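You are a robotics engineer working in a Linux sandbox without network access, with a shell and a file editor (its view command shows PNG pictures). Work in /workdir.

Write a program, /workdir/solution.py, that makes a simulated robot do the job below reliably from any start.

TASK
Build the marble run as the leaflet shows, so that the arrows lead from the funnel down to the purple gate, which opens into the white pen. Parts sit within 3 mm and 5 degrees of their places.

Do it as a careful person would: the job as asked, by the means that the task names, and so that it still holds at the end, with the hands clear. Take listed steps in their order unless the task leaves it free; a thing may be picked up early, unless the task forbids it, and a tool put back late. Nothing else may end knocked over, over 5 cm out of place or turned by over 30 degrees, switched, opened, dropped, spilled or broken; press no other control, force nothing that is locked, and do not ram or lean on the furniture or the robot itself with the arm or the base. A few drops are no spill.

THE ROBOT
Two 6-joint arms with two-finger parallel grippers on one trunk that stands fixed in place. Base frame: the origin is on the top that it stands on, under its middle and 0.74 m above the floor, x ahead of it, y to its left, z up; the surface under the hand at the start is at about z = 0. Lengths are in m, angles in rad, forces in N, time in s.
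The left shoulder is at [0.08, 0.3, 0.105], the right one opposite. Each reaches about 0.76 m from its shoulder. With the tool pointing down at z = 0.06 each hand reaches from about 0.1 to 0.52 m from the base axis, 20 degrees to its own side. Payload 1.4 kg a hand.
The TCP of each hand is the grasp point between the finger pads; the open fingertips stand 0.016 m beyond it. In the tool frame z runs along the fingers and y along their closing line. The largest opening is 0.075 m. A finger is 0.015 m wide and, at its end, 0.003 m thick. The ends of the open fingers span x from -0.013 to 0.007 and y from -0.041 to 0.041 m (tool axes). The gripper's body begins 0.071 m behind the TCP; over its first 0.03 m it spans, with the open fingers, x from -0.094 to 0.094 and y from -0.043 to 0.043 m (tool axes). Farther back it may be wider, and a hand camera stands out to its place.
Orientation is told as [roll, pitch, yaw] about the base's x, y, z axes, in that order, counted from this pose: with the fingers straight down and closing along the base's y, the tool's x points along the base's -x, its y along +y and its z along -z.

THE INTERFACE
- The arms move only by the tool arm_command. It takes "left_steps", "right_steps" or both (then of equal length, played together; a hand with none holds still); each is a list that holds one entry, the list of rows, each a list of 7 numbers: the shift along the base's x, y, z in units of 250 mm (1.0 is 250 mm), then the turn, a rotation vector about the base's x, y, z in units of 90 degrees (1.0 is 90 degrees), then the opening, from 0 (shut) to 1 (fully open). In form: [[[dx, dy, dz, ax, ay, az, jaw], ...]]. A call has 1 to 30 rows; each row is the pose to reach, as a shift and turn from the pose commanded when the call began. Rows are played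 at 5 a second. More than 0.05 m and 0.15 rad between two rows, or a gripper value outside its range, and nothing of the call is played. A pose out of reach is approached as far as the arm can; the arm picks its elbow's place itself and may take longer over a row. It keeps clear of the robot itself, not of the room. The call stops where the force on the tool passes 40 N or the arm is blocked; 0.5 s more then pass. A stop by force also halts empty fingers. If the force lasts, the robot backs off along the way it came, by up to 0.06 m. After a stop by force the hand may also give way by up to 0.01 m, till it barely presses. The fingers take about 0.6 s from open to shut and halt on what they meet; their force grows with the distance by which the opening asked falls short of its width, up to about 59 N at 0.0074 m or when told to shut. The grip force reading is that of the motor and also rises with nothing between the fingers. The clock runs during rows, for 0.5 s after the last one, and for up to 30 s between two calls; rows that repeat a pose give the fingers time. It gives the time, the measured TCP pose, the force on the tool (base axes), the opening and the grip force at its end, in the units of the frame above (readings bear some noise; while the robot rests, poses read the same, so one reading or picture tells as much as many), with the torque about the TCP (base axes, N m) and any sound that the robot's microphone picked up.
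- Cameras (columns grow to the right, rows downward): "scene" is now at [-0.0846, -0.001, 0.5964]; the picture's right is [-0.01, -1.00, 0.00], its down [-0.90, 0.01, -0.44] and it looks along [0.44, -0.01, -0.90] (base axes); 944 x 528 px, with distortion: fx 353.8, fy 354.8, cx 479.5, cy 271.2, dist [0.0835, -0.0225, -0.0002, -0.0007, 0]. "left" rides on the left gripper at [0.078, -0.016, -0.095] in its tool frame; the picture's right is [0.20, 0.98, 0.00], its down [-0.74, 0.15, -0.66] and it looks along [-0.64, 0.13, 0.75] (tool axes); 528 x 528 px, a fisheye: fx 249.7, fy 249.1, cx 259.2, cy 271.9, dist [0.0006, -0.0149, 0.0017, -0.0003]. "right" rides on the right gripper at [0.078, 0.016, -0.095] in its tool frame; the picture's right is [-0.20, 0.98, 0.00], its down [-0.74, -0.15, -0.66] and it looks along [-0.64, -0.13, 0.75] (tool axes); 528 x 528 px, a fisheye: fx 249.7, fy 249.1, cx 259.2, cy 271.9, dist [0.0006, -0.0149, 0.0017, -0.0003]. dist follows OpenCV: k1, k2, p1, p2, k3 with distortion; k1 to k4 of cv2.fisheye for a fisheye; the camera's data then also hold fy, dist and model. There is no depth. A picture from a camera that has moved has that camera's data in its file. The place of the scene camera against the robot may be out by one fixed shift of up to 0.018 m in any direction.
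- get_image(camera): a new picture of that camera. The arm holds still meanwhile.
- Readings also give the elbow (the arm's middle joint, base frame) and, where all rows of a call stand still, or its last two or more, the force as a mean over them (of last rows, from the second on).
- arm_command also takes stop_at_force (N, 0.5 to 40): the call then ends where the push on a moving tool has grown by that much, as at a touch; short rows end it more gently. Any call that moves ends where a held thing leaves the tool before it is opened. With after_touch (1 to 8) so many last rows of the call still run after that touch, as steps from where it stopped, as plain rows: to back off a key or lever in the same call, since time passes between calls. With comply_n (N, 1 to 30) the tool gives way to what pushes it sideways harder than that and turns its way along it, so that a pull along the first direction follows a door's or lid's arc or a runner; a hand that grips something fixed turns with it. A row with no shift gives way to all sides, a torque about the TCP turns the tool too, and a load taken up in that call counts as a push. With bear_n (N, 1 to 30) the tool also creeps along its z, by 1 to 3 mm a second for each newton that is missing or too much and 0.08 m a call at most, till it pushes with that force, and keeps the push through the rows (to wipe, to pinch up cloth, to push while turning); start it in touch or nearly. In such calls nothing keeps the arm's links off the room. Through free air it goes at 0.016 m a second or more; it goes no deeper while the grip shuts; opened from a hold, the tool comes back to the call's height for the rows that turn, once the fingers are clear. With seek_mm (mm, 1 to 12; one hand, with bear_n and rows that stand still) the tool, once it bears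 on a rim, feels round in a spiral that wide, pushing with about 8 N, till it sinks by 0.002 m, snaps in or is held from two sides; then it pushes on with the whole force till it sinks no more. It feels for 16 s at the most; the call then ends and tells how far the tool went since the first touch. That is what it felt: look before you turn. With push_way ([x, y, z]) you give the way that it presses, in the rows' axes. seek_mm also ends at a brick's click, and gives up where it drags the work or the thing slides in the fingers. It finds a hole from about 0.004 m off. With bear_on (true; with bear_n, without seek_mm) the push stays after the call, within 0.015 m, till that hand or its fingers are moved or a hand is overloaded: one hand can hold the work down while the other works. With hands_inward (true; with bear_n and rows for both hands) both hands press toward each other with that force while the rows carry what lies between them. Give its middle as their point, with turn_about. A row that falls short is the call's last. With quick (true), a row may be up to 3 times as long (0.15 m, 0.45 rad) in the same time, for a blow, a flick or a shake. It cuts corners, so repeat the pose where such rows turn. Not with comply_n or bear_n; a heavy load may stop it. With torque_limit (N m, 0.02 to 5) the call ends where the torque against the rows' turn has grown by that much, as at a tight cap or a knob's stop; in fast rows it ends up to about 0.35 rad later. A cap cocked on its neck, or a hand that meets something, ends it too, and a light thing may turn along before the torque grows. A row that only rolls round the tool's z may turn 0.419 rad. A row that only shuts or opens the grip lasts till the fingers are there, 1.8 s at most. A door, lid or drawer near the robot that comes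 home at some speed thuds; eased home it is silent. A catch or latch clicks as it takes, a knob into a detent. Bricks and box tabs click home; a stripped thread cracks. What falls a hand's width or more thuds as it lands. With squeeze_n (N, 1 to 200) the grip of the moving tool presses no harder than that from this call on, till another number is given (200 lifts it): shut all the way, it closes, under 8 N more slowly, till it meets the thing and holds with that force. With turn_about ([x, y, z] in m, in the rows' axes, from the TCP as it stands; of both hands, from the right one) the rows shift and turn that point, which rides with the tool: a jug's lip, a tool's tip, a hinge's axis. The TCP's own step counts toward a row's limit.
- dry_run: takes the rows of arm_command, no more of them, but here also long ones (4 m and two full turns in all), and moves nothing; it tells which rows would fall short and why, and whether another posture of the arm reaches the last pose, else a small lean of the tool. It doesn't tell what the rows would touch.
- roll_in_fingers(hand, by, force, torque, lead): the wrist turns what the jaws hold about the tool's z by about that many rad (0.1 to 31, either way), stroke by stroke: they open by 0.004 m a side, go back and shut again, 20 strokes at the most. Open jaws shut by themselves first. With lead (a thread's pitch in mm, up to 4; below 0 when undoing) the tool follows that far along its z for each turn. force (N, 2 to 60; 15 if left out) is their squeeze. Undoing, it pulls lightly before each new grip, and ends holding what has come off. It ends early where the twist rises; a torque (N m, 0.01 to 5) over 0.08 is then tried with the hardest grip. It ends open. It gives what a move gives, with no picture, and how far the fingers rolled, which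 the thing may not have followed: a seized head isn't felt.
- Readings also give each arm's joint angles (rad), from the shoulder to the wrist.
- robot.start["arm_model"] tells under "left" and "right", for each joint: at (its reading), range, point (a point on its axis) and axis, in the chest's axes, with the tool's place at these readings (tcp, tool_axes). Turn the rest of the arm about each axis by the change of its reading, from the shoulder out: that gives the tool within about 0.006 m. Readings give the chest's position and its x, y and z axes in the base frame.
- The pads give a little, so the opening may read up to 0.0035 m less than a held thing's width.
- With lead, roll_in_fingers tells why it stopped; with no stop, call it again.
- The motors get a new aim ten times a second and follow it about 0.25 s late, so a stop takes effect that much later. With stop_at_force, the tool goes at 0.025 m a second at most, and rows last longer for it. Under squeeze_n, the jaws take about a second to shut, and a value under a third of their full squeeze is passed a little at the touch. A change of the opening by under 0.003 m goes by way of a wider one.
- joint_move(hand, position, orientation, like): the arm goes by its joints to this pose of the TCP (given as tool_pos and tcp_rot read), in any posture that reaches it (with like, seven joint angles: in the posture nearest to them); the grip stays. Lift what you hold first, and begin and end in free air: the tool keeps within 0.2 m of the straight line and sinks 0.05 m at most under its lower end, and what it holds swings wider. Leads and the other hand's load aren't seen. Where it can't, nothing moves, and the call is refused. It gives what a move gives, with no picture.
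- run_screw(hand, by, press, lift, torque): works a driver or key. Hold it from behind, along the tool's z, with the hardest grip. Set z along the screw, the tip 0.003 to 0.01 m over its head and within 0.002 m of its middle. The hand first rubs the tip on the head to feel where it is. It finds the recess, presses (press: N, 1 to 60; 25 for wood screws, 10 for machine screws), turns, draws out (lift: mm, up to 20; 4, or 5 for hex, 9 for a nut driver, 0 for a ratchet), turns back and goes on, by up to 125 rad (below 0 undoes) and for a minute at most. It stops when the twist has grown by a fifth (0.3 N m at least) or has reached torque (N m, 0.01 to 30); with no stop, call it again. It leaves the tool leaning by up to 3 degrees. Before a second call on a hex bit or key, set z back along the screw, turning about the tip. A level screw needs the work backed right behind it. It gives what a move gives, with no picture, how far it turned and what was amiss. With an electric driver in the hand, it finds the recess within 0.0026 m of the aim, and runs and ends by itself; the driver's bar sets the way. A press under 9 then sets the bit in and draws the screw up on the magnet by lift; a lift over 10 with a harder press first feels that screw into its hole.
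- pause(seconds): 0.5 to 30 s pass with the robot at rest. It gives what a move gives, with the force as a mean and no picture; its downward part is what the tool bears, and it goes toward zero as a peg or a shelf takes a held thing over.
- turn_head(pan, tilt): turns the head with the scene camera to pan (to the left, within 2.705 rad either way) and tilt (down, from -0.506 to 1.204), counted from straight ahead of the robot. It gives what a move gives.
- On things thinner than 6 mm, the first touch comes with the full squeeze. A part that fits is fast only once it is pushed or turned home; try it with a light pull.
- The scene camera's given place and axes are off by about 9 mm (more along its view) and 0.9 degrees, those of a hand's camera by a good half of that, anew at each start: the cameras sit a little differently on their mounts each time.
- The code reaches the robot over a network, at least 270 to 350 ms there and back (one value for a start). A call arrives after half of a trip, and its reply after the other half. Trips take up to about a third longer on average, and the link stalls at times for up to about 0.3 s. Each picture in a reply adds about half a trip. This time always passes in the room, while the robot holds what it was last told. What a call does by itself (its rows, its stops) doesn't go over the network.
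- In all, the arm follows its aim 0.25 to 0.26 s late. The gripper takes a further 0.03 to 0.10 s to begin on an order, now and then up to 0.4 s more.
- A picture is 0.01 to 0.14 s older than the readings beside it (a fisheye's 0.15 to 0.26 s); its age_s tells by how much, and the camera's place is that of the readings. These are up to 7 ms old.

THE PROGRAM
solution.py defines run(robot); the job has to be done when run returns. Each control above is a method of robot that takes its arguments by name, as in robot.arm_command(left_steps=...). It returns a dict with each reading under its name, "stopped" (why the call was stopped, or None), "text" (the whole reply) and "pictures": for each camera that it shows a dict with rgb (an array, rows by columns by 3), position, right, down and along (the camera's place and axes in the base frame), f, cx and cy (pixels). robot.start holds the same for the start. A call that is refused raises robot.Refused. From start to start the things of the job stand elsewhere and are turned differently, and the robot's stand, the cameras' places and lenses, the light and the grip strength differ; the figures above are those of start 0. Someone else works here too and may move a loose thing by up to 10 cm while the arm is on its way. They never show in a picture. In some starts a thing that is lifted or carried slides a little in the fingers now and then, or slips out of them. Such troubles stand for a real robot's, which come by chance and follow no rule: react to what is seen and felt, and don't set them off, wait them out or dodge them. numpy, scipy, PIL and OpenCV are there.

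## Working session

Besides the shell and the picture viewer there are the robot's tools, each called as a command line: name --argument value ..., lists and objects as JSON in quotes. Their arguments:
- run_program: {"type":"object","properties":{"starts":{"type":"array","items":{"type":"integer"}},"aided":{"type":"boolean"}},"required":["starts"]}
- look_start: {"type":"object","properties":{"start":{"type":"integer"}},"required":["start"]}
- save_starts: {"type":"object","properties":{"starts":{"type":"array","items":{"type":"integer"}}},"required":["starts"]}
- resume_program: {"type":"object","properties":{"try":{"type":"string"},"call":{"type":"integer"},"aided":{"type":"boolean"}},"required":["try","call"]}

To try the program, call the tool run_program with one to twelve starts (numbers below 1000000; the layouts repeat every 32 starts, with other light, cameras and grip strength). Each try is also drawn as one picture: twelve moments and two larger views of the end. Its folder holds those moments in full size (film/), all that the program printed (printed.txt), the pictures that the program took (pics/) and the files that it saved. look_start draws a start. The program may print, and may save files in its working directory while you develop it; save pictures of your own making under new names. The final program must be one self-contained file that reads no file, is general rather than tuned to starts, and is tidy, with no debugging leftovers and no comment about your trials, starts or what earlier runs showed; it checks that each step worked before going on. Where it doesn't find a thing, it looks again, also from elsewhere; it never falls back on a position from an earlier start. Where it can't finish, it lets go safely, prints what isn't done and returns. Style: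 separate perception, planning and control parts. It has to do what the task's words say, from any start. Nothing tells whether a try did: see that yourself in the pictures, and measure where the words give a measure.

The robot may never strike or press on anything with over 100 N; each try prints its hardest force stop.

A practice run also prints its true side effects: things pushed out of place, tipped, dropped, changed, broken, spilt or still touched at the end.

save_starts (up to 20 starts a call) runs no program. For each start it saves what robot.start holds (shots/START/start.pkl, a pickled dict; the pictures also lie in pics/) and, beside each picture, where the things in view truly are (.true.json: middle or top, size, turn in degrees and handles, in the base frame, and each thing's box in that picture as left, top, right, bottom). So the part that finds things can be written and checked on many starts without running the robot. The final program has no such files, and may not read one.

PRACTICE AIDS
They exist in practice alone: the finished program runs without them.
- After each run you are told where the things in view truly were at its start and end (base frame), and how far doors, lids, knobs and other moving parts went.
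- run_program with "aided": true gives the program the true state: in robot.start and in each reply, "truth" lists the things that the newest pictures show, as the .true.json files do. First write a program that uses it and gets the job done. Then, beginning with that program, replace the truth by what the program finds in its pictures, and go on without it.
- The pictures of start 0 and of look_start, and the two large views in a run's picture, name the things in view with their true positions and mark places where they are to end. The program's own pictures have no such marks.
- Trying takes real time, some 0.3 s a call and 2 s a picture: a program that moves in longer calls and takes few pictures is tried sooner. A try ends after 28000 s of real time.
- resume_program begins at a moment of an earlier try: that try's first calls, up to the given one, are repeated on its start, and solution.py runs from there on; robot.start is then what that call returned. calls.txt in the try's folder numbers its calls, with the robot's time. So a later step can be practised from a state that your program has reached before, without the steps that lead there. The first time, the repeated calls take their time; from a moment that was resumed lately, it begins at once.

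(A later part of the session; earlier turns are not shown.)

View /workdir/v/all.jpg

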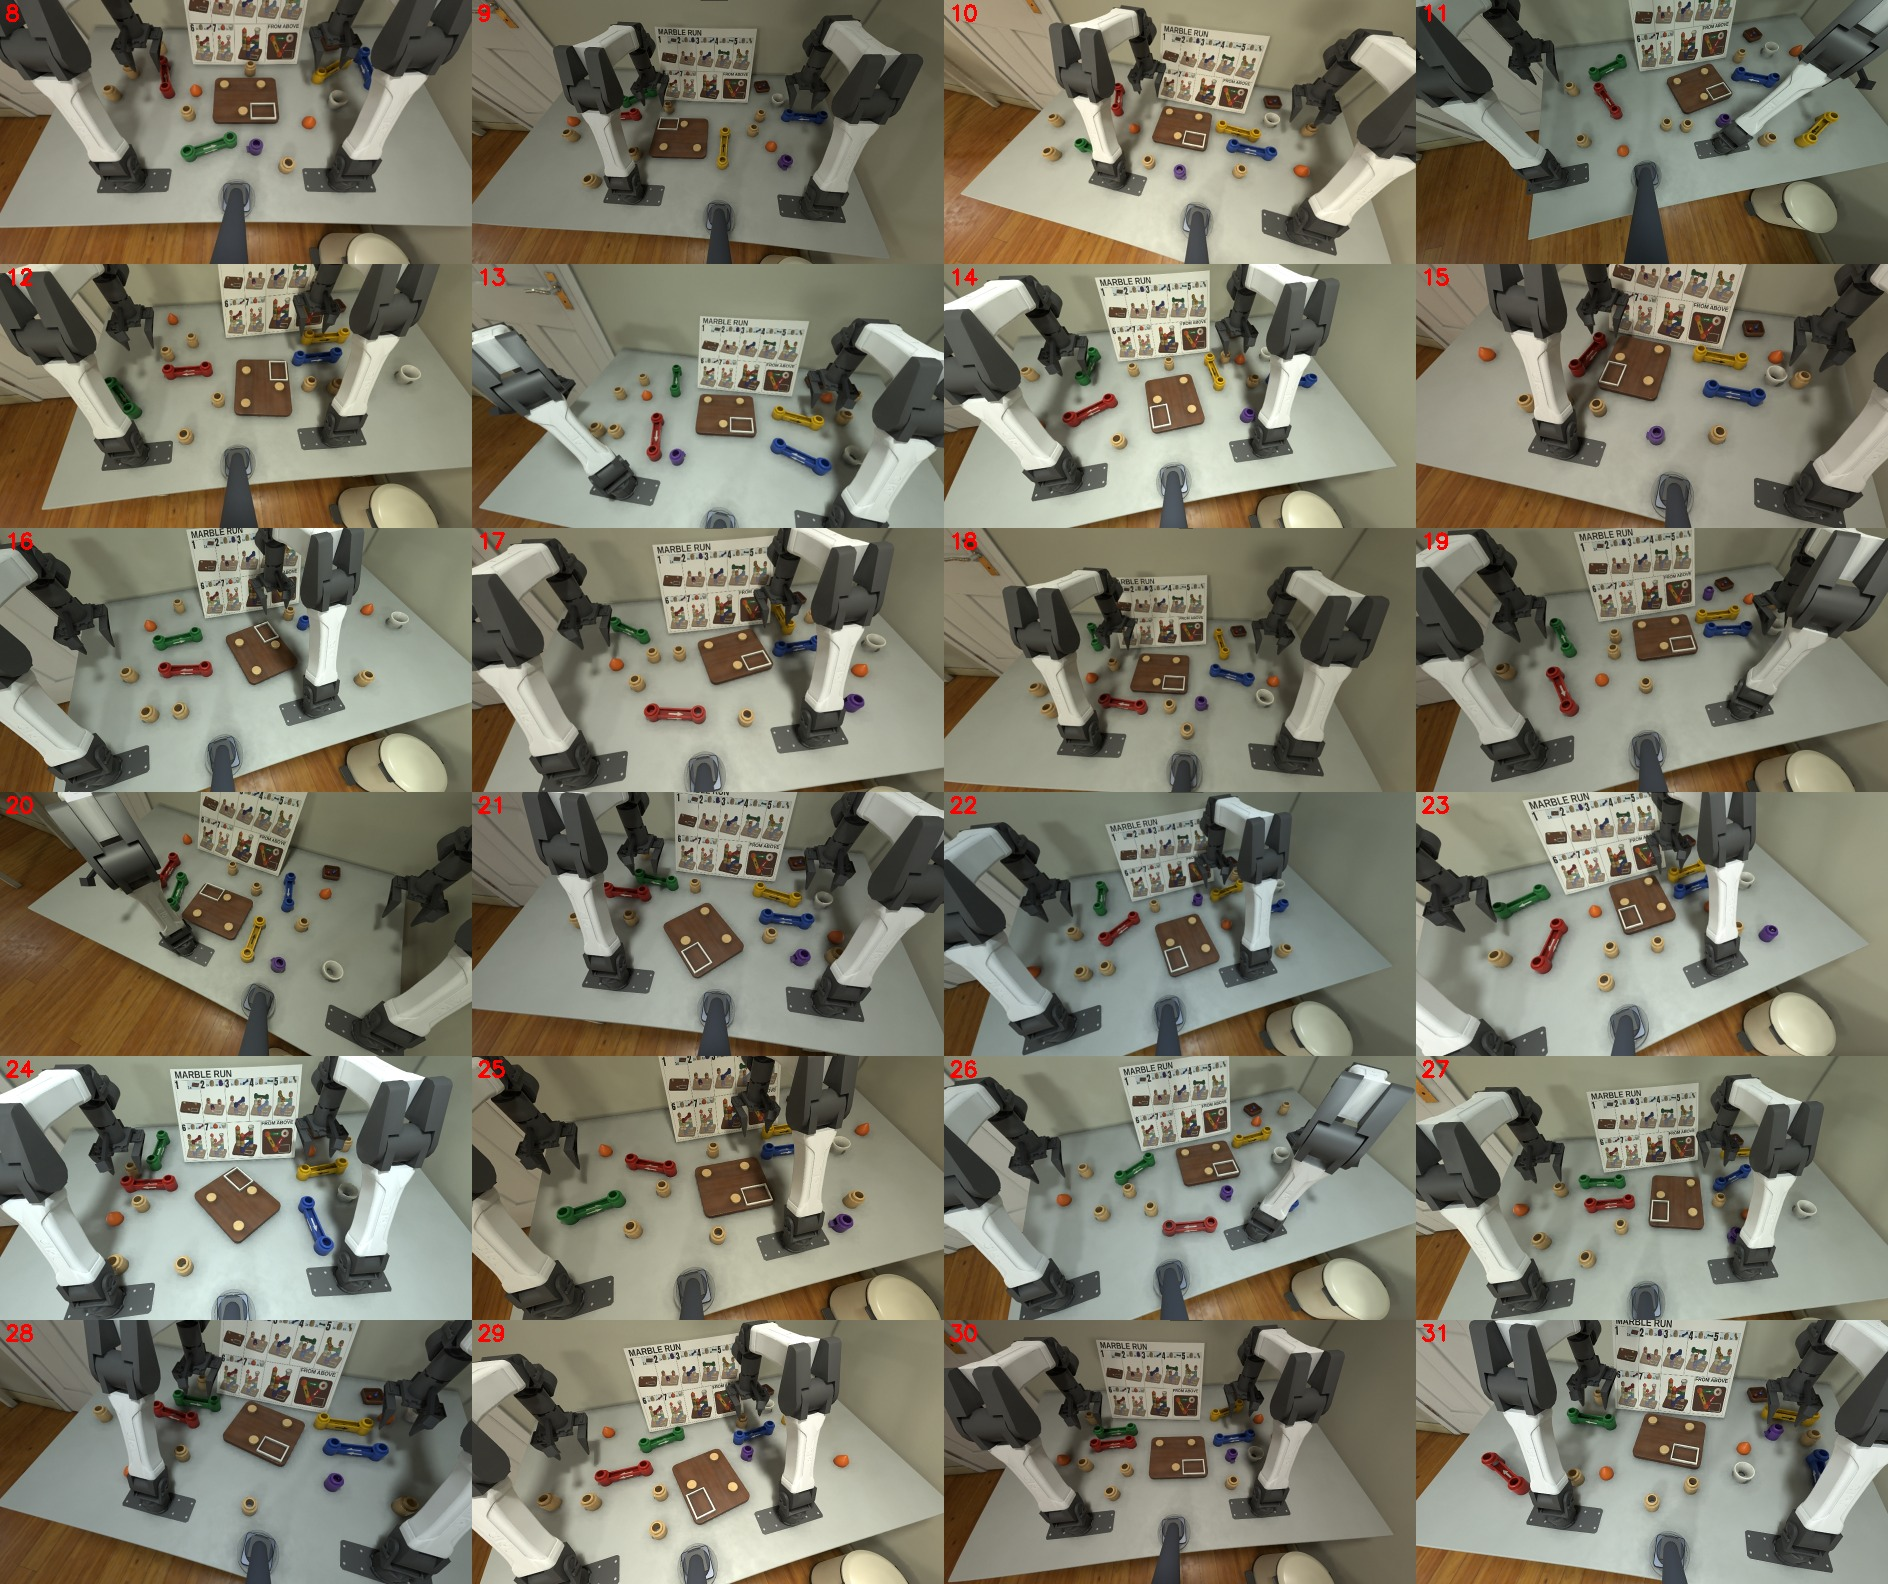

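View /workdir/v/l5.png

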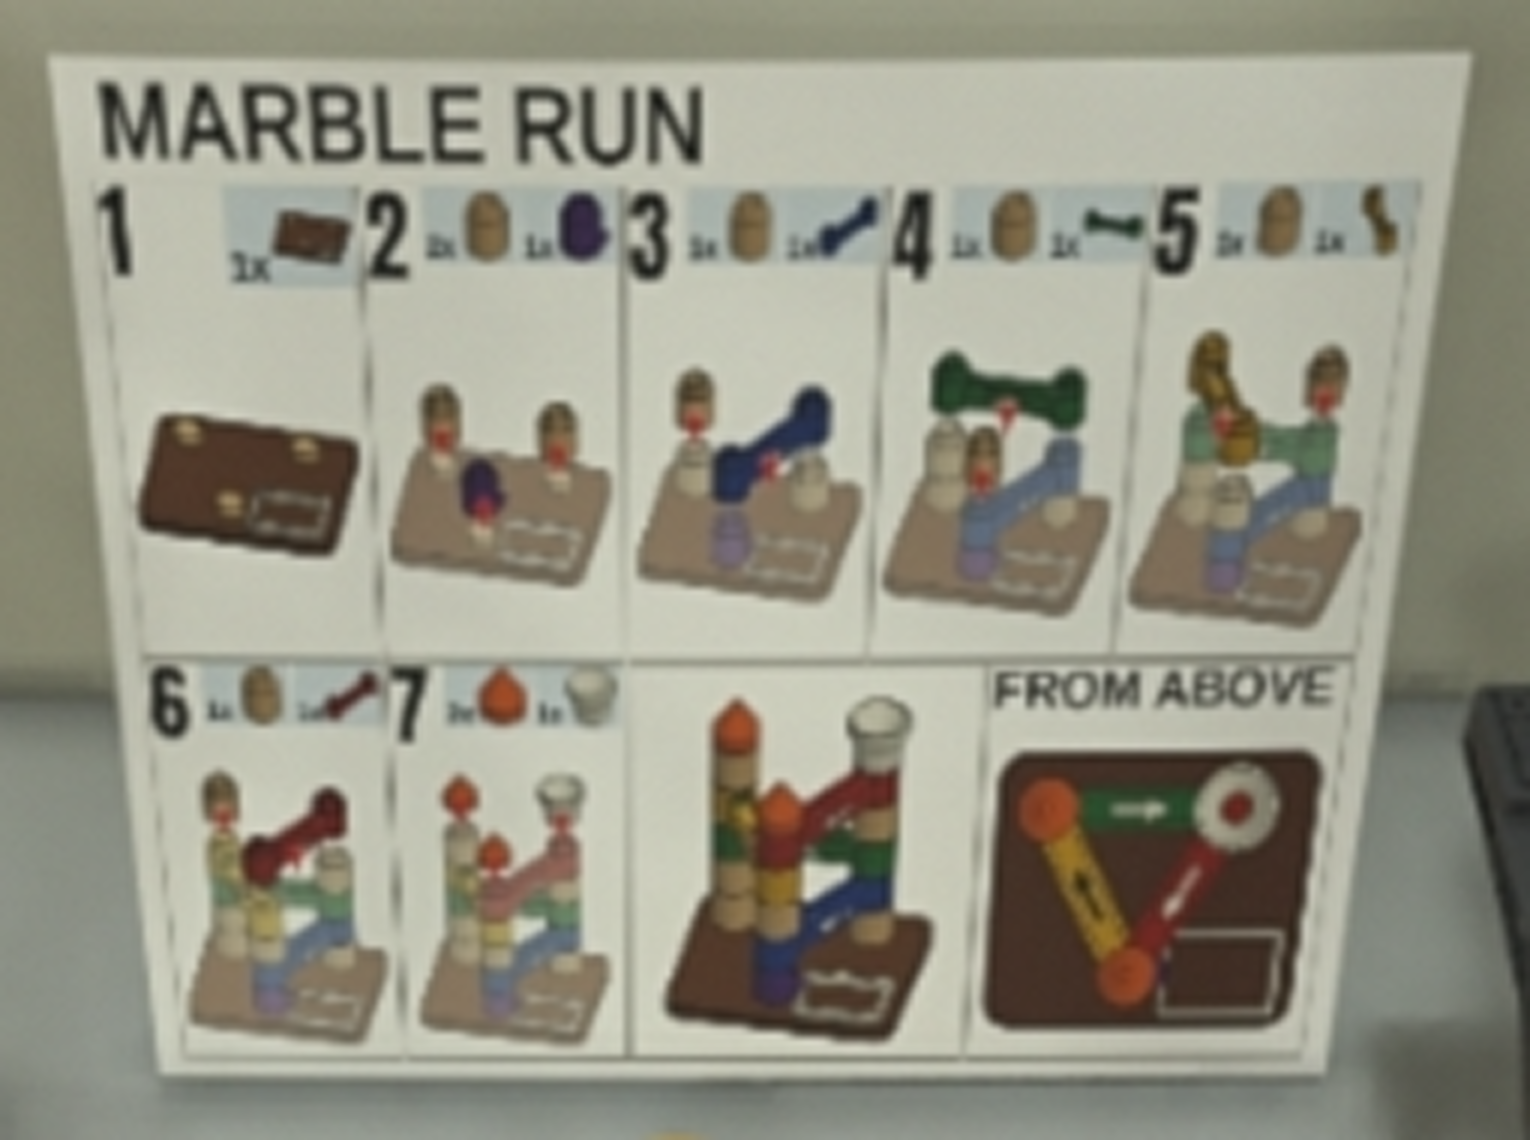

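```bash
cd /workdir; cat > dev/kin0.py <<'E'
import pickle,numpy as np
from scipy.spatial.transform import Rotation as Ro
np.set_printoptions(precision=4,suppress=True,linewidth=150)
for s in [0,1,7,11,13,20]:
  d=pickle.load(open(f'shots/{s}/start.pkl','rb'))
  for h in('left','right'):
    m=d['arm_model'][h]
    at=np.array(m['at']);P=np.array(m['point']);A=np.array(m['axis']);tcp=np.array(m['tcp']);ax=np.array(m['tool_axes'])
    # go to reference config q=[0,0,0,pi/2,pi/2,pi/2,0]
    q=np.array([0,0,0,np.pi/2,np.pi/2,np.pi/2,0])
    R=np.eye(3);t=np.zeros(3);pts=[];axs=[]
    for i in range(7):
        pts.append(R@P[i]+t);axs.append(R@A[i])
        if i==2: continue
        Ri=Ro.from_rotvec(A[i]/np.linalg.norm(A[i])*(q[i]-at[i])).as_matrix()
        t=R@(P[i]-Ri@P[i])+t;R=R@Ri
    if s==0: print(np.array(pts));print(np.array(axs))
    print(s,h,R@tcp+t,(R@ax.T).ravel(), np.array(pts)[3:].ravel())
    p=d['pictures'][h]
    Rt=Ro.from_euler('xyz',d[h+'_tcp_rot']).as_matrix()@np.diag([-1,1,-1])
    print('   cam in tool',Rt.T@(p['position']-d[h+'_tool_pos']),Rt.T@p['right'],Rt.T@p['along'],p['f'],p['cx'],p['cy'],p['dist'], np.abs(Rt-ax.T).max())
E
python3 dev/kin0.py; which gcc g++ cc clang; pip list 2>/dev/null
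```

```text
[[ 0.06    0.3    -0.0409]
 [ 0.08    0.3     0.    ]
 [ 0.08    0.3     0.    ]
 [ 0.08    0.3     0.264 ]
 [ 0.325   0.3     0.324 ]
 [ 0.3646  0.3     0.25  ]
 [ 0.325   0.2999  0.2147]]
[[ 0.      0.     -1.    ]
 [ 0.0001  1.      0.    ]
 [ 0.      0.      0.    ]
 [ 0.0001  1.      0.    ]
 [ 0.0001  1.     -0.    ]
 [ 1.     -0.0001 -0.    ]
 [ 0.0001  0.0001  1.    ]]
0 left [0.281  0.3    0.0837] [-1.      0.0002 -0.0001  0.0001  1.     -0.0001  0.     -0.0001 -1.    ] [0.08   0.3    0.264  0.325  0.3    0.324  0.3646 0.3    0.25   0.325  0.2999 0.2147]
   cam in tool [ 0.0782 -0.016  -0.095 ] [ 0.2009  0.9797 -0.    ] [-0.643   0.1319  0.7545] 249.7 259.2 271.9 [ 0.0006 -0.0149  0.0017 -0.0003] 0.001043818095103058
[[ 0.06   -0.3    -0.0409]
 [ 0.08   -0.3     0.    ]
 [ 0.08   -0.3     0.    ]
 [ 0.08   -0.2999  0.264 ]
 [ 0.325  -0.2999  0.324 ]
 [ 0.3645 -0.3     0.25  ]
 [ 0.325  -0.3     0.2148]]
[[ 0.      0.      1.    ]
 [-0.      1.      0.    ]
 [ 0.      0.      0.    ]
 [-0.      1.     -0.    ]
 [-0.      1.     -0.    ]
 [-1.     -0.      0.    ]
 [-0.0001 -0.0001 -1.    ]]
0 right [ 0.281  -0.3     0.0837] [-1.      0.     -0.0001 -0.0001  1.     -0.0001  0.0001  0.     -1.    ] [ 0.08   -0.2999  0.264   0.325  -0.2999  0.324   0.3645 -0.3     0.25    0.325  -0.3     0.2148]
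   cam in tool [ 0.0782  0.0172 -0.096 ] [-0.2029  0.9793  0.0011] [-0.6421 -0.1338  0.7548] 249.7 259.2 271.9 [ 0.0006 -0.0149  0.0017 -0.0003] 0.0008239585663929148
1 left [0.281  0.2999 0.0838] [-1.      0.     -0.     -0.      1.      0.      0.0001  0.     -1.    ] [0.08   0.3    0.2641 0.325  0.3    0.324  0.3644 0.2999 0.2501 0.325  0.3    0.2148]
   cam in tool [ 0.0778 -0.0161 -0.095 ] [ 0.2039  0.979  -0.0009] [-0.6426  0.1346  0.7544] 249.7 259.2 271.9 [ 0.0006 -0.0149  0.0017 -0.0003] 0.0009011431460326895
1 right [ 0.281  -0.3     0.0837] [-1.     -0.      0.0001 -0.0001  1.      0.     -0.0001  0.     -1.    ] [ 0.08   -0.3     0.264   0.325  -0.3     0.324   0.3645 -0.3     0.25    0.325  -0.3     0.2148]
   cam in tool [ 0.0772  0.0162 -0.0958] [-0.2023  0.9794 -0.0001] [-0.6434 -0.1327  0.754 ] 249.7 259.2 271.9 [ 0.0006 -0.0149  0.0017 -0.0003] 0.0002532810305866211
7 left [0.281  0.3    0.0836] [-1.      0.     -0.0001 -0.      1.      0.0001  0.0001  0.     -1.    ] [0.08   0.3    0.264  0.325  0.3    0.3239 0.3645 0.3    0.25   0.325  0.3    0.2147]
   cam in tool [ 0.0776 -0.016  -0.0955] [ 0.2032  0.9792 -0.0001] [-0.644   0.1338  0.7532] 249.7 259.2 271.9 [ 0.0006 -0.0149  0.0017 -0.0003] 0.0009568321777942146
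7 right [ 0.281  -0.2999  0.0837] [-1.  0.  0.  0.  1. -0.  0. -0. -1.] [ 0.08   -0.2999  0.264   0.3249 -0.2999  0.324   0.3645 -0.3     0.2501  0.325  -0.3     0.2147]
   cam in tool [ 0.0772  0.0162 -0.0956] [-0.2028  0.9792  0.0007] [-0.6439 -0.1339  0.7533] 249.7 259.2 271.9 [ 0.0006 -0.0149  0.0017 -0.0003] 0.0005999736667356831
11 left [0.2809 0.3    0.0838] [-1.      0.      0.0001 -0.      1.      0.0001 -0.0001  0.0001 -1.    ] [0.0799 0.3    0.2641 0.325  0.3    0.3241 0.3645 0.3001 0.2501 0.3249 0.3    0.2147]
   cam in tool [ 0.0774 -0.0161 -0.0953] [0.2033 0.9791 0.0005] [-0.6424  0.1329  0.7546] 249.7 259.2 271.9 [ 0.0006 -0.0149  0.0017 -0.0003] 0.0008013206181985266
11 right [ 0.281  -0.3     0.0837] [-1.     -0.      0.0001 -0.      1.      0.0001 -0.0001  0.0001 -1.    ] [ 0.08   -0.3     0.264   0.3249 -0.3     0.3241  0.3645 -0.3     0.25    0.325  -0.3     0.2148]
   cam in tool [ 0.0776  0.0153 -0.0957] [-0.2024  0.9792 -0.0004] [-0.6427 -0.1326  0.7545] 249.7 259.2 271.9 [ 0.0006 -0.0149  0.0017 -0.0003] 0.00035020528592484557
13 left [0.281  0.3    0.0838] [-1.     -0.0001  0.     -0.      1.     -0.     -0.     -0.0001 -1.    ] [0.08   0.3    0.264  0.325  0.3    0.324  0.3645 0.3    0.2501 0.325  0.3    0.2147]
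   cam in tool [ 0.078  -0.0156 -0.0952] [ 0.2025  0.9792 -0.0008] [-0.6437  0.1337  0.7535] 249.7 259.2 271.9 [ 0.0006 -0.0149  0.0017 -0.0003] 0.0007998065015600679
13 right [ 0.281  -0.3     0.0837] [-1.      0.0001  0.      0.0001  1.      0.0001 -0.0001  0.     -1.    ] [ 0.0799 -0.3     0.264   0.325  -0.3     0.324   0.3644 -0.3     0.25    0.325  -0.3     0.2147]
   cam in tool [ 0.0778  0.0173 -0.0959] [-0.2022  0.9793 -0.0028] [-0.6434 -0.1308  0.7543] 249.7 259.2 271.9 [ 0.0006 -0.0149  0.0017 -0.0003] 0.0009451107404638221
20 left [0.281  0.3    0.0838] [-1.     -0.0001  0.0001 -0.0001  1.     -0.     -0.0001  0.     -1.    ] [0.08   0.3    0.264  0.325  0.3    0.3241 0.3645 0.3    0.2501 0.325  0.3    0.2148]
   cam in tool [ 0.0782 -0.0163 -0.095 ] [ 0.2026  0.9792 -0.0007] [-0.6434  0.1336  0.7537] 249.7 259.2 271.9 [ 0.0006 -0.0149  0.0017 -0.0003] 0.0006005108232623787
20 right [ 0.281  -0.2999  0.0837] [-1.     -0.0001  0.0001 -0.0001  1.     -0.     -0.0001 -0.     -1.    ] [ 0.0799 -0.3     0.264   0.325  -0.3     0.324   0.3645 -0.3     0.2501  0.325  -0.2999  0.2147]
   cam in tool [ 0.0788  0.0165 -0.096 ] [-0.2039  0.9789 -0.0007] [-0.6429 -0.1334  0.7542] 249.7 259.2 271.9 [ 0.0006 -0.0149  0.0017 -0.0003] 0.0007220994817095025which: no gcc in (/usr/local/sbin:/usr/local/bin:/usr/sbin:/usr/bin:/sbin:/bin)
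which: no g++ in (/usr/local/sbin:/usr/local/bin:/usr/sbin:/usr/bin:/sbin:/bin)
which: no cc in (/usr/local/sbin:/usr/local/bin:/usr/sbin:/usr/bin:/sbin:/bin)
which: no clang in (/usr/local/sbin:/usr/local/bin:/usr/sbin:/usr/bin:/sbin:/bin)
```

```bash
cd /workdir; cat > solution.py <<'E'
import numpy as np, os, sys, time
def show(r,tag):
    print('---',tag)
    print(r['text'])
    print([k for k in r.keys()], list(r.get('pictures',{}).keys()))
def run(robot):
    print(os.getcwd(), [m for m in dir(robot) if not m.startswith('_')])
    print(robot.start.get('truth')[:3])
    t=time.time()
    r=robot.arm_command(left_steps=[[[0,0,0.1,0,0,0,1],[0,0,0.2,0,0,0,1]]]); show(r,'up'); print(time.time()-t); t=time.time()
    print(r.get('truth'))
    r=robot.pause(seconds=1); show(r,'pause'); print(time.time()-t); t=time.time()
    r=robot.get_image(camera='left'); show(r,'img'); print(time.time()-t); t=time.time()
    r=robot.dry_run(left_steps=[[[0,0,0.2,0,0,0,1],[0,0,0.4,0,0,0,1]]]); show(r,'dry'); print(time.time()-t); t=time.time()
    r=robot.turn_head(pan=0,tilt=0.8); show(r,'head'); print(time.time()-t); t=time.time()
    r=robot.joint_move(hand='left',position=[0.36,0.3,0.15],orientation=[0,-0.3,0]); show(r,'jm'); print(time.time()-t); t=time.time()
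    r=robot.arm_command(left_steps=[[[0,0,0.0,0,0,0,0.5]]],right_steps=[[[0,0,0.1,0,0,0,0.0]]]); show(r,'both'); print(time.time()-t); t=time.time()
    r=robot.arm_command(left_steps=[[[0,0,0.0,0,0,0,0.5]]*30]); show(r,'long'); print(time.time()-t); t=time.time()
E
```

```text
(no output)
```

run_program --starts '[0]' --aided true

```text
start 0: the program ran to its end; ended at 15 s after 8 calls; force stops 0; side effects: none; picture: runs/004_start0/film.png
truly, at the start (base frame, m): marble run board middle [0.409, 0.011, 0.016], turned -90.0 degrees; purple gate middle [0.108, -0.06, 0.025], turned 97.0 degrees; blue chute middle [0.23, -0.31, 0.025], turned -85.0 degrees; green chute middle [0.481, 0.296, 0.025], turned -90.0 degrees; yellow chute middle [0.427, -0.27, 0.025], turned -99.0 degrees; red chute middle [0.369, 0.327, 0.025], turned -83.0 degrees; tower tube middle [0.252, 0.074, 0.025], turned -151.0 degrees; tower tube middle [0.232, 0.314, 0.025], turned -108.0 degrees; tower tube middle [0.3, 0.188, 0.025], turned -142.0 degrees; tower tube middle [0.281, 0.525, 0.025], turned -119.0 degrees; tower tube middle [0.333, -0.289, 0.025], turned 19.0 degrees; tower tube middle [0.584, -0.241, 0.025], turned 7.0 degrees; marble funnel middle [0.368, -0.533, 0.021], turned 22.0 degrees; tower roof middle [0.424, 0.513, 0.021], turned 10.0 degrees; tower roof middle [0.309, -0.374, 0.021], turned -176.0 degrees; marble middle [0.629, -0.33, 0.012], turned -90.0 degrees
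truly, at the end (base frame, m): marble run board middle [0.409, 0.011, 0.016], turned -90.0 degrees; purple gate middle [0.108, -0.06, 0.025], turned 97.0 degrees; blue chute middle [0.23, -0.31, 0.025], turned -85.0 degrees; green chute middle [0.481, 0.296, 0.025], turned -90.0 degrees; yellow chute middle [0.427, -0.27, 0.025], turned -99.0 degrees; red chute middle [0.369, 0.327, 0.025], turned -83.0 degrees; tower tube middle [0.252, 0.074, 0.025], turned -151.0 degrees; tower tube middle [0.232, 0.314, 0.025], turned -108.0 degrees; tower tube middle [0.3, 0.188, 0.025], turned -142.0 degrees; tower tube middle [0.281, 0.525, 0.025], turned -119.0 degrees; tower tube middle [0.333, -0.289, 0.025], turned 19.0 degrees; tower tube middle [0.584, -0.241, 0.025], turned 7.0 degrees; marble funnel middle [0.368, -0.533, 0.021], turned 22.0 degrees; tower roof middle [0.424, 0.513, 0.021], turned 10.0 degrees; tower roof middle [0.309, -0.374, 0.021], turned -176.0 degrees; marble middle [0.629, -0.33, 0.012], turned -90.0 degrees
 1.566, 0.009]
left_elbow: [0.0813, 0.2998, 0.3675]
right_tool_pos: [0.3971, -0.2966, 0.144]
right_tcp_rot: [0.007, 0.028, 0.012]
right_force: [-0.9, -0.1, -1.1]
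right_ft_torque: [-0.01, -0.03, 0.03]
right_grip_width: 0.0
right_grasp_force: 43.2
right_joint angles: [0.007, 0.466, 0.0, 1.176, 1.527, 1.564, -0.003]
right_elbow: [0.1996, -0.2996, 0.3416]
left joints allow a turn about the tool's z of: [2.094, -2.094]
right joints allow a turn about the tool's z of: [2.094, -2.094]
chest position: [-0.0001, 0.0, 0.1051]
chest axes: [[1.0, 0.0, 0.0], [0.0, 1.0, 0.0], [0.0, 0.0, 1.0]]
head pan, tilt: [0.0, 0.799]
['stopped', 'text', 'time', 'left_tool_pos', 'left_tcp_rot', 'left_force', 'left_ft_torque', 'left_grip_width', 'left_grasp_force', 'left_joint angles', 'left_elbow', 'right_tool_pos', 'right_tcp_rot', 'right_force', 'right_ft_torque', 'right_grip_width', 'right_grasp_force', 'right_joint angles', 'right_elbow', "left joints allow a turn about the tool's z of", "right joints allow a turn about the tool's z of", 'chest position', 'chest axes', 'head pan, tilt', 'truth', 'pictures'] []
1.3763062953948975
--- long
time: 14.9
left_tool_pos: [0.3608, 0.2974, 0.149]
left_tcp_rot: [-0.007, -0.292, 0.003]
left_force: [2.2, -0.9, 1.9]
left_mean force: [2.29, -0.22, 1.32]
left_ft_torque: [-0.06, 0.03, 0.03]
left_grip_width: 0.0382
left_grasp_force: 0.0
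left_joint angles: [0.005, 0.01, 0.0, 1.71, 1.131, 1.566, 0.009]
left_elbow: [0.0813, 0.2998, 0.3675]
right_tool_pos: [0.3972, -0.2966, 0.1441]
right_tcp_rot: [0.007, 0.028, 0.012]
right_force: [-1.5, 0.4, -0.9]
right_mean force: [-1.94, 0.12, -1.2]
right_ft_torque: [0.0, -0.02, -0.01]
right_grip_width: 0.0
right_grasp_force: 43.2
right_joint angles: [0.007, 0.468, 0.0, 1.175, 1.527, 1.564, -0.003]
right_elbow: [0.1996, -0.2996, 0.3416]
left joints allow a turn about the tool's z of: [2.094, -2.094]
chest position: [-0.0001, 0.0, 0.1051]
chest axes: [[1.0, 0.0, 0.0], [0.0, 1.0, 0.0], [0.0, 0.0, 1.0]]
head pan, tilt: [0.0, 0.799]
['stopped', 'text', 'time', 'left_tool_pos', 'left_tcp_rot', 'left_force', 'left_mean force', 'left_ft_torque', 'left_grip_width', 'left_grasp_force', 'left_joint angles', 'left_elbow', 'right_tool_pos', 'right_tcp_rot', 'right_force', 'right_mean force', 'right_ft_torque', 'right_grip_width', 'right_grasp_force', 'right_joint angles', 'right_elbow', "left joints allow a turn about the tool's z of", 'chest position', 'chest axes', 'head pan, tilt', 'truth', 'pictures'] []
4.894275426864624
```

```bash
cd /workdir; ls -R runs/004_start0; cat runs/004_start0/calls.txt; grep -v -E '^(right_|chest|left_(ft|grasp|elbow)|\[.stopped)' runs/004_start0/printed.txt | cut -c1-400
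```

```text
runs/004_start0:
calls.txt
film
film.png
pics
printed.txt
solution.py

runs/004_start0/film:
00_0s.png
01_0s.png
02_5s.png
03_5s.png
04_5s.png
05_5s.png
06_15s.png
07_15s.png
08_15s.png
09_15s.png
10_15s.png
11_15s.png

runs/004_start0/pics:
000_left.json
000_left.png
000_right.json
000_right.png
000_scene.json
000_scene.png
003_left.json
003_left.png
1 1.1 s arm_command
2 2.9 s pause
3 3.2 s get_image
4 3.7 s dry_run
5 5.2 s turn_head
6 6.6 s joint_move
7 8.1 s arm_command
8 14.9 s arm_command
/workdir/runs/004_start0 ['Refused', 'start']
[{'name': 'marble run board', 'centre': [0.409, 0.011, 0.016], 'size': [0.23, 0.195, 0.032], 'yaw': -90.0, 'tilt': 0, 'foot_top_z': [0.0, 0.032]}, {'name': 'purple gate', 'centre': [0.108, -0.06, 0.025], 'size': [0.051, 0.044, 0.049], 'yaw': 97.0, 'tilt': 0, 'foot_top_z': [0.0, 0.049]}, {'name': 'blue chute', 'centre': [0.23, -0.31, 0.025], 'size': [0.179, 0.044, 0.049], 'yaw': -85.0, 'tilt': 0, '
--- up
time: 1.1
left_tool_pos: [0.3944, 0.2951, 0.151]
left_tcp_rot: [-0.009, 0.009, 0.003]
left_force: [-5.7, 0.3, -3.0]
left_grip_width: 0.0751
left_joint angles: [0.009, 0.442, 0.0, 1.18, 1.529, 1.562, 0.012]
left hand out of reach, approached as far as the arm can: row 2 (row 2: joint 4 at its end (1 is at the shoulder); short by 0.012 m and 0.0 rad)
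left joints allow a turn about the tool's z of: [2.094, -2.094]
head pan, tilt: [-0.014, 1.117]
1.125009298324585
[{'name': 'marble run board', 'centre': [0.409, 0.011, 0.016], 'size': [0.23, 0.195, 0.032], 'yaw': -90.0, 'tilt': 0, 'foot_top_z': [0.0, 0.032]}, {'name': 'purple gate', 'centre': [0.108, -0.06, 0.025], 'size': [0.051, 0.044, 0.049], 'yaw': 97.0, 'tilt': 0, 'foot_top_z': [0.0, 0.049]}, {'name': 'blue chute', 'centre': [0.23, -0.31, 0.025], 'size': [0.179, 0.044, 0.049], 'yaw': -85.0, 'tilt': 0, '
--- pause
time: 2.9
left_tool_pos: [0.3946, 0.2952, 0.151]
left_tcp_rot: [-0.009, 0.009, 0.003]
left_force: [-3.3, -0.1, -2.0]
left_mean force: [-4.18, -0.33, -2.15]
left_grip_width: 0.0751
left_joint angles: [0.009, 0.442, 0.0, 1.18, 1.527, 1.562, 0.012]
head pan, tilt: [-0.014, 1.117]
1.524824619293213
--- img
taken
1.5553674697875977
--- dry
left hand would fall short: row 1, 2 (row 1: joint 4 at its end (1 is at the shoulder); short by 0.049 m and 0.0 rad; no clear posture reaches the last pose from here; it does with the tool turned by [0.367, -0.367, 0.0] rad about the base axes)
0.38306760787963867
--- head
time: 5.2
left_tool_pos: [0.3948, 0.2952, 0.1511]
left_tcp_rot: [-0.009, 0.009, 0.003]
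left_force: [-3.6, 0.4, -2.2]
left_grip_width: 0.0751
left_joint angles: [0.009, 0.442, 0.0, 1.18, 1.527, 1.562, 0.012]
head pan, tilt: [0.0, 0.799]
1.2493109703063965
--- jm
time: 6.6
left_tool_pos: [0.3613, 0.2976, 0.1494]
left_tcp_rot: [-0.007, -0.293, 0.003]
left_force: [3.6, -1.5, 1.1]
left_grip_width: 0.0751
left_joint angles: [0.003, 0.01, 0.0, 1.709, 1.131, 1.566, 0.007]
head pan, tilt: [0.0, 0.799]
2.0833749771118164
--- both
time: 8.1
left_tool_pos: [0.3611, 0.2974, 0.1492]
left_tcp_rot: [-0.007, -0.292, 0.003]
left_force: [2.7, -0.2, 2.0]
left_grip_width: 0.0382
left_joint angles: [0.005, 0.01, 0.0, 1.709, 1.131, 1.566, 0.009]
left joints allow a turn about the tool's z of: [2.094, -2.094]
right joints allow a turn about the tool's z of: [2.094, -2.094]
head pan, tilt: [0.0, 0.799]
1.3763062953948975
--- long
time: 14.9
left_tool_pos: [0.3608, 0.2974, 0.149]
left_tcp_rot: [-0.007, -0.292, 0.003]
left_force: [2.2, -0.9, 1.9]
left_mean force: [2.29, -0.22, 1.32]
left_grip_width: 0.0382
left_joint angles: [0.005, 0.01, 0.0, 1.71, 1.131, 1.566, 0.009]
left joints allow a turn about the tool's z of: [2.094, -2.094]
head pan, tilt: [0.0, 0.799]
4.894275426864624
```

View /workdir/runs/004_start0/film.png

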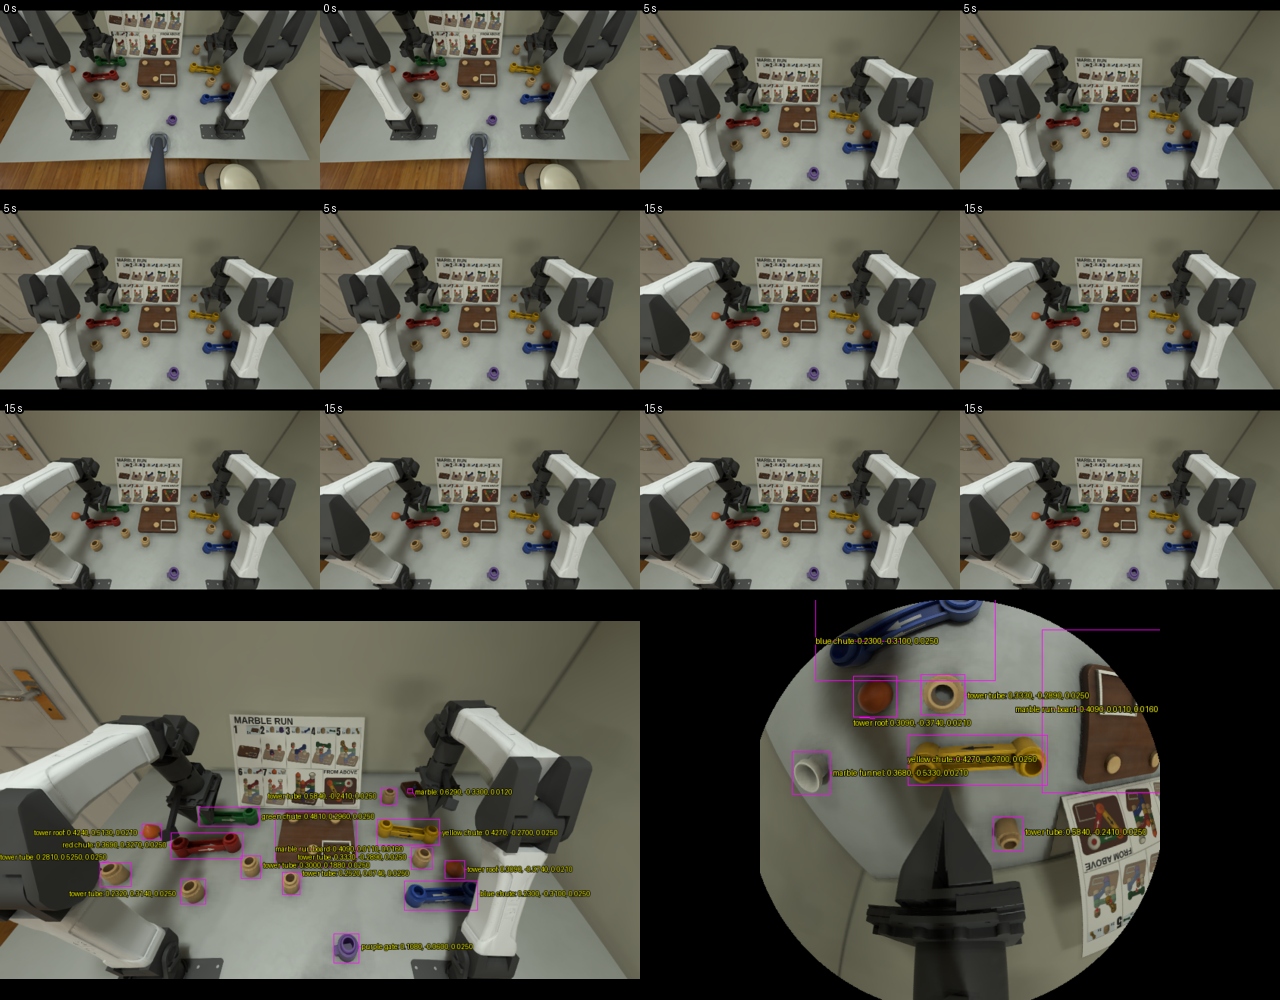

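```bash
cd /workdir; cat > dev/base.py <<'E'
import numpy as np, pickle
from scipy.spatial.transform import Rotation as Ro
SIDE={'left':1.,'right':-1.}
FLIP=np.diag([-1.,1.,-1.])
def Rx(a): c,s=np.cos(a),np.sin(a); return np.array([[1,0,0],[0,c,-s],[0,s,c]])
def Ry(a): c,s=np.cos(a),np.sin(a); return np.array([[c,0,s],[0,1,0],[-s,0,c]])
def Rz(a): c,s=np.cos(a),np.sin(a); return np.array([[c,-s,0],[s,c,0],[0,0,1]])
def T_(R,p):
    T=np.eye(4);T[:3,:3]=R;T[:3,3]=p;return T
def canon(h,q):
    s=SIDE[h]; return np.array([-s*q[0],q[1],q[3]-np.pi/2,q[4]-np.pi/2,s*(q[5]-np.pi/2),s*q[6]])
def fk(h,a):
    R=Rz(a[0]);p=np.array([.06,.3*SIDE[h],.105])+R@[.02,0,0]
    R=R@Ry(a[1]);p=p+R@[0,0,.264]
    R=R@Ry(a[2]);p=p+R@[.245,0,.06]
    R=R@Ry(a[3]);p=p+R@[0,0,-.074]
    R=R@Rx(a[4])@Rz(a[5]);p=p+R@[-.044,0,-.1663]
    return T_(R,p)
def ik(h,T):
    G=T[:3,:3];W=T[:3,3]+G@[.044,0,.1663]-[.06,.3*SIDE[h],.105]
    a0=np.arctan2(W[1],W[0]);M=Rz(-a0)@G
    a4=-np.arcsin(M[1,2]);phi=np.arctan2(M[0,2],M[2,2]);a5=np.arctan2(M[1,0],M[1,1])
    x=np.hypot(W[0],W[1])-.02+.074*np.sin(phi);z=W[2]+.074*np.cos(phi)
    l1=.264;l2=np.hypot(.245,.06);d2=x*x+z*z
    c=(d2-l1*l1-l2*l2)/(2*l1*l2)
    if abs(c)>1: return None
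    e=np.arccos(c);a1=np.arctan2(x,z)-np.arctan2(l2*np.sin(e),l1+l2*c);a2=e-np.arctan2(.245,.06)
    return np.array([a0,a1,a2,phi-a1-a2,a4,a5])
LO=np.array([-2.58,-1.535,.035-np.pi/2,-1.535-np.pi/2,-1.535,-2.059]);HI=np.array([2.58,2.059,3.054-np.pi/2,1.535-np.pi/2,1.535,2.059])
def ok(a): return a is not None and (a>LO).all() and (a<HI).all()
def reading(r,h): return T_(Ro.from_euler('xyz',r[h+'_tcp_rot']).as_matrix(),r[h+'_tool_pos'])
def pose(p,yaw=0,tilt=0,side=0): return T_(Rz(yaw)@Ry(-tilt)@Rx(side),p)
def radial(h,p): return np.arctan2(p[1]-.3*SIDE[h],p[0]-.06)
class Bot:
    def __init__(s,robot):
        s.r=robot;s.last=robot.start;s.log=[];s.cmd={};s.jaw={'left':1.,'right':1.}
    def rec(s,kind,r,**k):
        if 'time' in r: s.last=r
        d={a:b for a,b in r.items() if a!='pictures'}
        s.log.append(dict(kind=kind,r=d,cmd={h:T.copy() for h,T in s.cmd.items()},jaw=dict(s.jaw),**k))
        return r
    def jm(s,h,T):
        r=s.r.joint_move(hand=h,position=T[:3,3].tolist(),orientation=Ro.from_matrix(T[:3,:3]).as_euler('xyz').tolist())
        s.cmd[h]=T.copy();return s.rec('jm',r,h=h)
    def rows(s,h,Ts,jaw=None,**k):
        C=s.cmd[h]
        if jaw is not None: s.jaw[h]=jaw
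        rows=[list((T[:3,3]-C[:3,3])/.25)+list(Ro.from_matrix(T[:3,:3]@C[:3,:3].T).as_rotvec()/(np.pi/2))+[s.jaw[h]] for T in Ts]
        r=s.r.arm_command(**{h+'_steps':[[[float(x) for x in w] for w in rows]]},**k)
        s.cmd[h]=Ts[-1].copy()
        if r['stopped'] or 'out of reach' in r['text']: print('!!',r['stopped'],[l for l in r['text'].split('\n') if 'reach' in l])
        return s.rec('rows',r,h=h,Ts=Ts,k=k)
    def line(s,h,T,jaw=None,step=.04,hold=0,**k):
        C=s.cmd[h];rv=Ro.from_matrix(T[:3,:3]@C[:3,:3].T).as_rotvec();d=T[:3,3]-C[:3,3]
        n=int(max(1,np.ceil(np.linalg.norm(d)/step),np.ceil(np.linalg.norm(rv)/.13)))
        Ts=[T_(Ro.from_rotvec(rv*i/n).as_matrix()@C[:3,:3],C[:3,3]+d*i/n) for i in range(1,n+1)]+[T]*hold
        for i in range(0,len(Ts),30): r=s.rows(h,Ts[i:i+30],jaw,**k)
        return r
    def go(s,h,T,jaw=None,**k):
        a=ik(h,s.cmd[h]);b=ik(h,T)
        if not ok(b): print('not reachable',T[:3,3],b);return None
        n=1
        while True:
            Ts=[fk(h,a+(b-a)*i/n) for i in range(n+1)]
            if all(np.linalg.norm(A[:3,3]-B[:3,3])<.048 and Ro.from_matrix(A[:3,:3]@B[:3,:3].T).magnitude()<.145 for A,B in zip(Ts,Ts[1:])): break
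            n+=1
        Ts=Ts[1:]
        for i in range(0,len(Ts),30): r=s.rows(h,Ts[i:i+30],jaw,**k)
        return r
    def img(s,c,tag=''):
        r=s.r.get_image(camera=c);s.rec('img',r,cam=c,pic=r['pictures'][c],tag=tag,read={k:v for k,v in s.last.items() if k!='pictures'});return r['pictures'][c]
    def save(s): pickle.dump(s.log,open('log.pkl','wb'))
E
cat > solution.py <<'E'
import sys; sys.path.insert(0,'/workdir/dev')
from base import *
def run(robot):
    b=Bot(robot)
    try: go(b)
    finally: b.save()
def at(h,x,y,z,tilt=0,roll=0,side=0):
    return pose([x,y,z],radial(h,[x,y])+roll,tilt,side)
def go(b):
    b.jm('left',pose([.38,.3,.14],0,0.1)); b.jm('right',pose([.38,-.3,.14],0,0.1))
    h='left'
    for i,a in enumerate([(.3,.188,.12,0.1),(.31,.188,.085,0),(.29,.188,.08,0.5),(.33,.188,.09,-0.3),(.369,.327,.11,0,0.12),(.38,.327,.085,0,0.05),(.369,.327,.09,0.5),(.369,.327,.09,0.,1.4),(.424,.513,.10,0),(.424,.513,.07,0.3),
        (.40,.2,.15,0.3),(.41,.01,.14,0.1),(.41,.01,.08,0.0),(.38,.04,.08,0.5),(.41,.01,.2,0.4),(.41,.01,.26,0.6),(.35,.01,.26,0.6,0.7),(.43,0.06,.2,.3,.7),(.46,0.06,.16,.6,.6),(.46,-0.05,.16,.6,.7),(.35,.25,.2,.5)]):
        if b.go(h,at(h,*a)): b.img(h,str(a))
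    b.go(h,at(h,.15,.55,.2,.5)); 
    h='right'
    for i,a in enumerate([(.427,-.27,.11,0),(.44,-.27,.085,0),(.427,-.27,.09,0.5),(.427,-.27,.09,0,1.4),(.368,-.533,.12,0),(.368,-.533,.08,0),(.368,-.533,.07,0.5),(.35,-.3,.14,0.1),
        (.41,.01,.14,0.1),(.41,.01,.08,0.0),(.41,.01,.24,0.5),(.25,-.06,.14,0),(.108,-.06,.12,0),(.108,-.06,.08,0),(.108,-.06,.08,0,-1.2),(.108,-.06,.08,0.4,-1.6),(.108,-.06,.08,0.,-1.9),(.3,-.1,.16,.2),(.15,-.55,.2,.5)]):
        if b.go(h,at(h,*a)): b.img(h,str(a))
    b.rec('head',b.r.turn_head(pan=0,tilt=1.0)); b.img('scene')
E
```

```text
(no output)
```

run_program --starts '[0]' --aided true

```text
start 0: the program ran to its end; ended at 83 s after 69 calls; force stops 0; side effects: none; picture: runs/005_start0/film.png
truly, at the start (base frame, m): marble run board middle [0.409, 0.011, 0.016], turned -90.0 degrees; purple gate middle [0.108, -0.06, 0.025], turned 97.0 degrees; blue chute middle [0.23, -0.31, 0.025], turned -85.0 degrees; green chute middle [0.481, 0.296, 0.025], turned -90.0 degrees; yellow chute middle [0.427, -0.27, 0.025], turned -99.0 degrees; red chute middle [0.369, 0.327, 0.025], turned -83.0 degrees; tower tube middle [0.252, 0.074, 0.025], turned -151.0 degrees; tower tube middle [0.232, 0.314, 0.025], turned -108.0 degrees; tower tube middle [0.3, 0.188, 0.025], turned -142.0 degrees; tower tube middle [0.281, 0.525, 0.025], turned -119.0 degrees; tower tube middle [0.333, -0.289, 0.025], turned 19.0 degrees; tower tube middle [0.584, -0.241, 0.025], turned 7.0 degrees; marble funnel middle [0.368, -0.533, 0.021], turned 22.0 degrees; tower roof middle [0.424, 0.513, 0.021], turned 10.0 degrees; tower roof middle [0.309, -0.374, 0.021], turned -176.0 degrees; marble middle [0.629, -0.33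, 0.012], turned -90.0 degrees
truly, at the end (base frame, m): marble run board middle [0.409, 0.011, 0.016], turned -90.0 degrees; purple gate middle [0.108, -0.06, 0.025], turned 97.0 degrees; blue chute middle [0.23, -0.31, 0.025], turned -85.0 degrees; green chute middle [0.481, 0.296, 0.025], turned -90.0 degrees; yellow chute middle [0.427, -0.27, 0.025], turned -99.0 degrees; red chute middle [0.369, 0.327, 0.025], turned -83.0 degrees; tower tube middle [0.252, 0.074, 0.025], turned -151.0 degrees; tower tube middle [0.232, 0.314, 0.025], turned -108.0 degrees; tower tube middle [0.3, 0.188, 0.025], turned -142.0 degrees; tower tube middle [0.281, 0.525, 0.025], turned -119.0 degrees; tower tube middle [0.333, -0.289, 0.025], turned 19.0 degrees; tower tube middle [0.584, -0.241, 0.025], turned 7.0 degrees; marble funnel middle [0.368, -0.533, 0.021], turned 22.0 degrees; tower roof middle [0.424, 0.513, 0.021], turned 10.0 degrees; tower roof middle [0.309, -0.374, 0.021], turned -176.0 degrees
not reachable [0.424 0.513 0.1  ] [ 5.29439868e-01  8.72191726e-01 -8.94739368e-01  2.25476414e-02
 -0.00000000e+00 -1.49548402e-16]
not reachable [0.41 0.01 0.14] None
not reachable [0.41 0.01 0.08] None
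not reachable [0.43 0.06 0.2 ] None
not reachable [ 0.46 -0.05  0.16] None
not reachable [0.41 0.01 0.14] None
not reachable [0.41 0.01 0.08] None
not reachable [0.41 0.01 0.24] None
!! None ["right hand out of reach, approached as far as the arm can: row 3 (row 3: the arm would meet the robot's body; short by 0.001 m and 0.087 rad)"]
```

```bash
cd /workdir; cat > dev/sheet.py <<'E'
import sys,glob,cv2,numpy as np
def sheet(files,out,cols=4,scale=1.,rot=True):
    ims=[]
    for f in files:
        im=cv2.imread(f)
        if im.shape[1]==528 and rot: im=im[::-1,::-1].copy()
        if im.shape[1]!=528: im=cv2.copyMakeBorder(cv2.resize(im,(528,295),interpolation=cv2.INTER_AREA),0,233,0,0,0)
        im=cv2.resize(im,None,fx=scale,fy=scale,interpolation=cv2.INTER_AREA if scale<1 else cv2.INTER_CUBIC)
        cv2.putText(im,f.split('/')[-1][:-4],(3,14),0,.5,(0,255,255),1);ims.append(im)
    while len(ims)%cols: ims.append(ims[0]*0)
    cv2.imwrite(out,np.vstack([np.hstack(ims[i:i+cols]) for i in range(0,len(ims),cols)]),[1,92])
if __name__=='__main__':
    run=sys.argv[1];a,b=int(sys.argv[2]),int(sys.argv[3])
    fs=[f for f in sorted(glob.glob(run+'/pics/*.png'),key=lambda f:int(f.split('/')[-1].split('_')[0])) if a<=int(f.split('/')[-1].split('_')[0])<=b]
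    sheet(fs,'v/s.jpg',int(sys.argv[4]) if len(sys.argv)>4 else 4,float(sys.argv[5]) if len(sys.argv)>5 else .9)
E
ls runs/005_start0/pics/*.png | wc -l; python3 dev/sheet.py runs/005_start0 1 35 4 0.9; cp v/s.jpg v/s1.jpg;  python3 dev/sheet.py runs/005_start0 36 70 4 0.9
```

```text
36
```

View /workdir/v/s1.jpg

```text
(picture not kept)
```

View /workdir/v/s.jpg

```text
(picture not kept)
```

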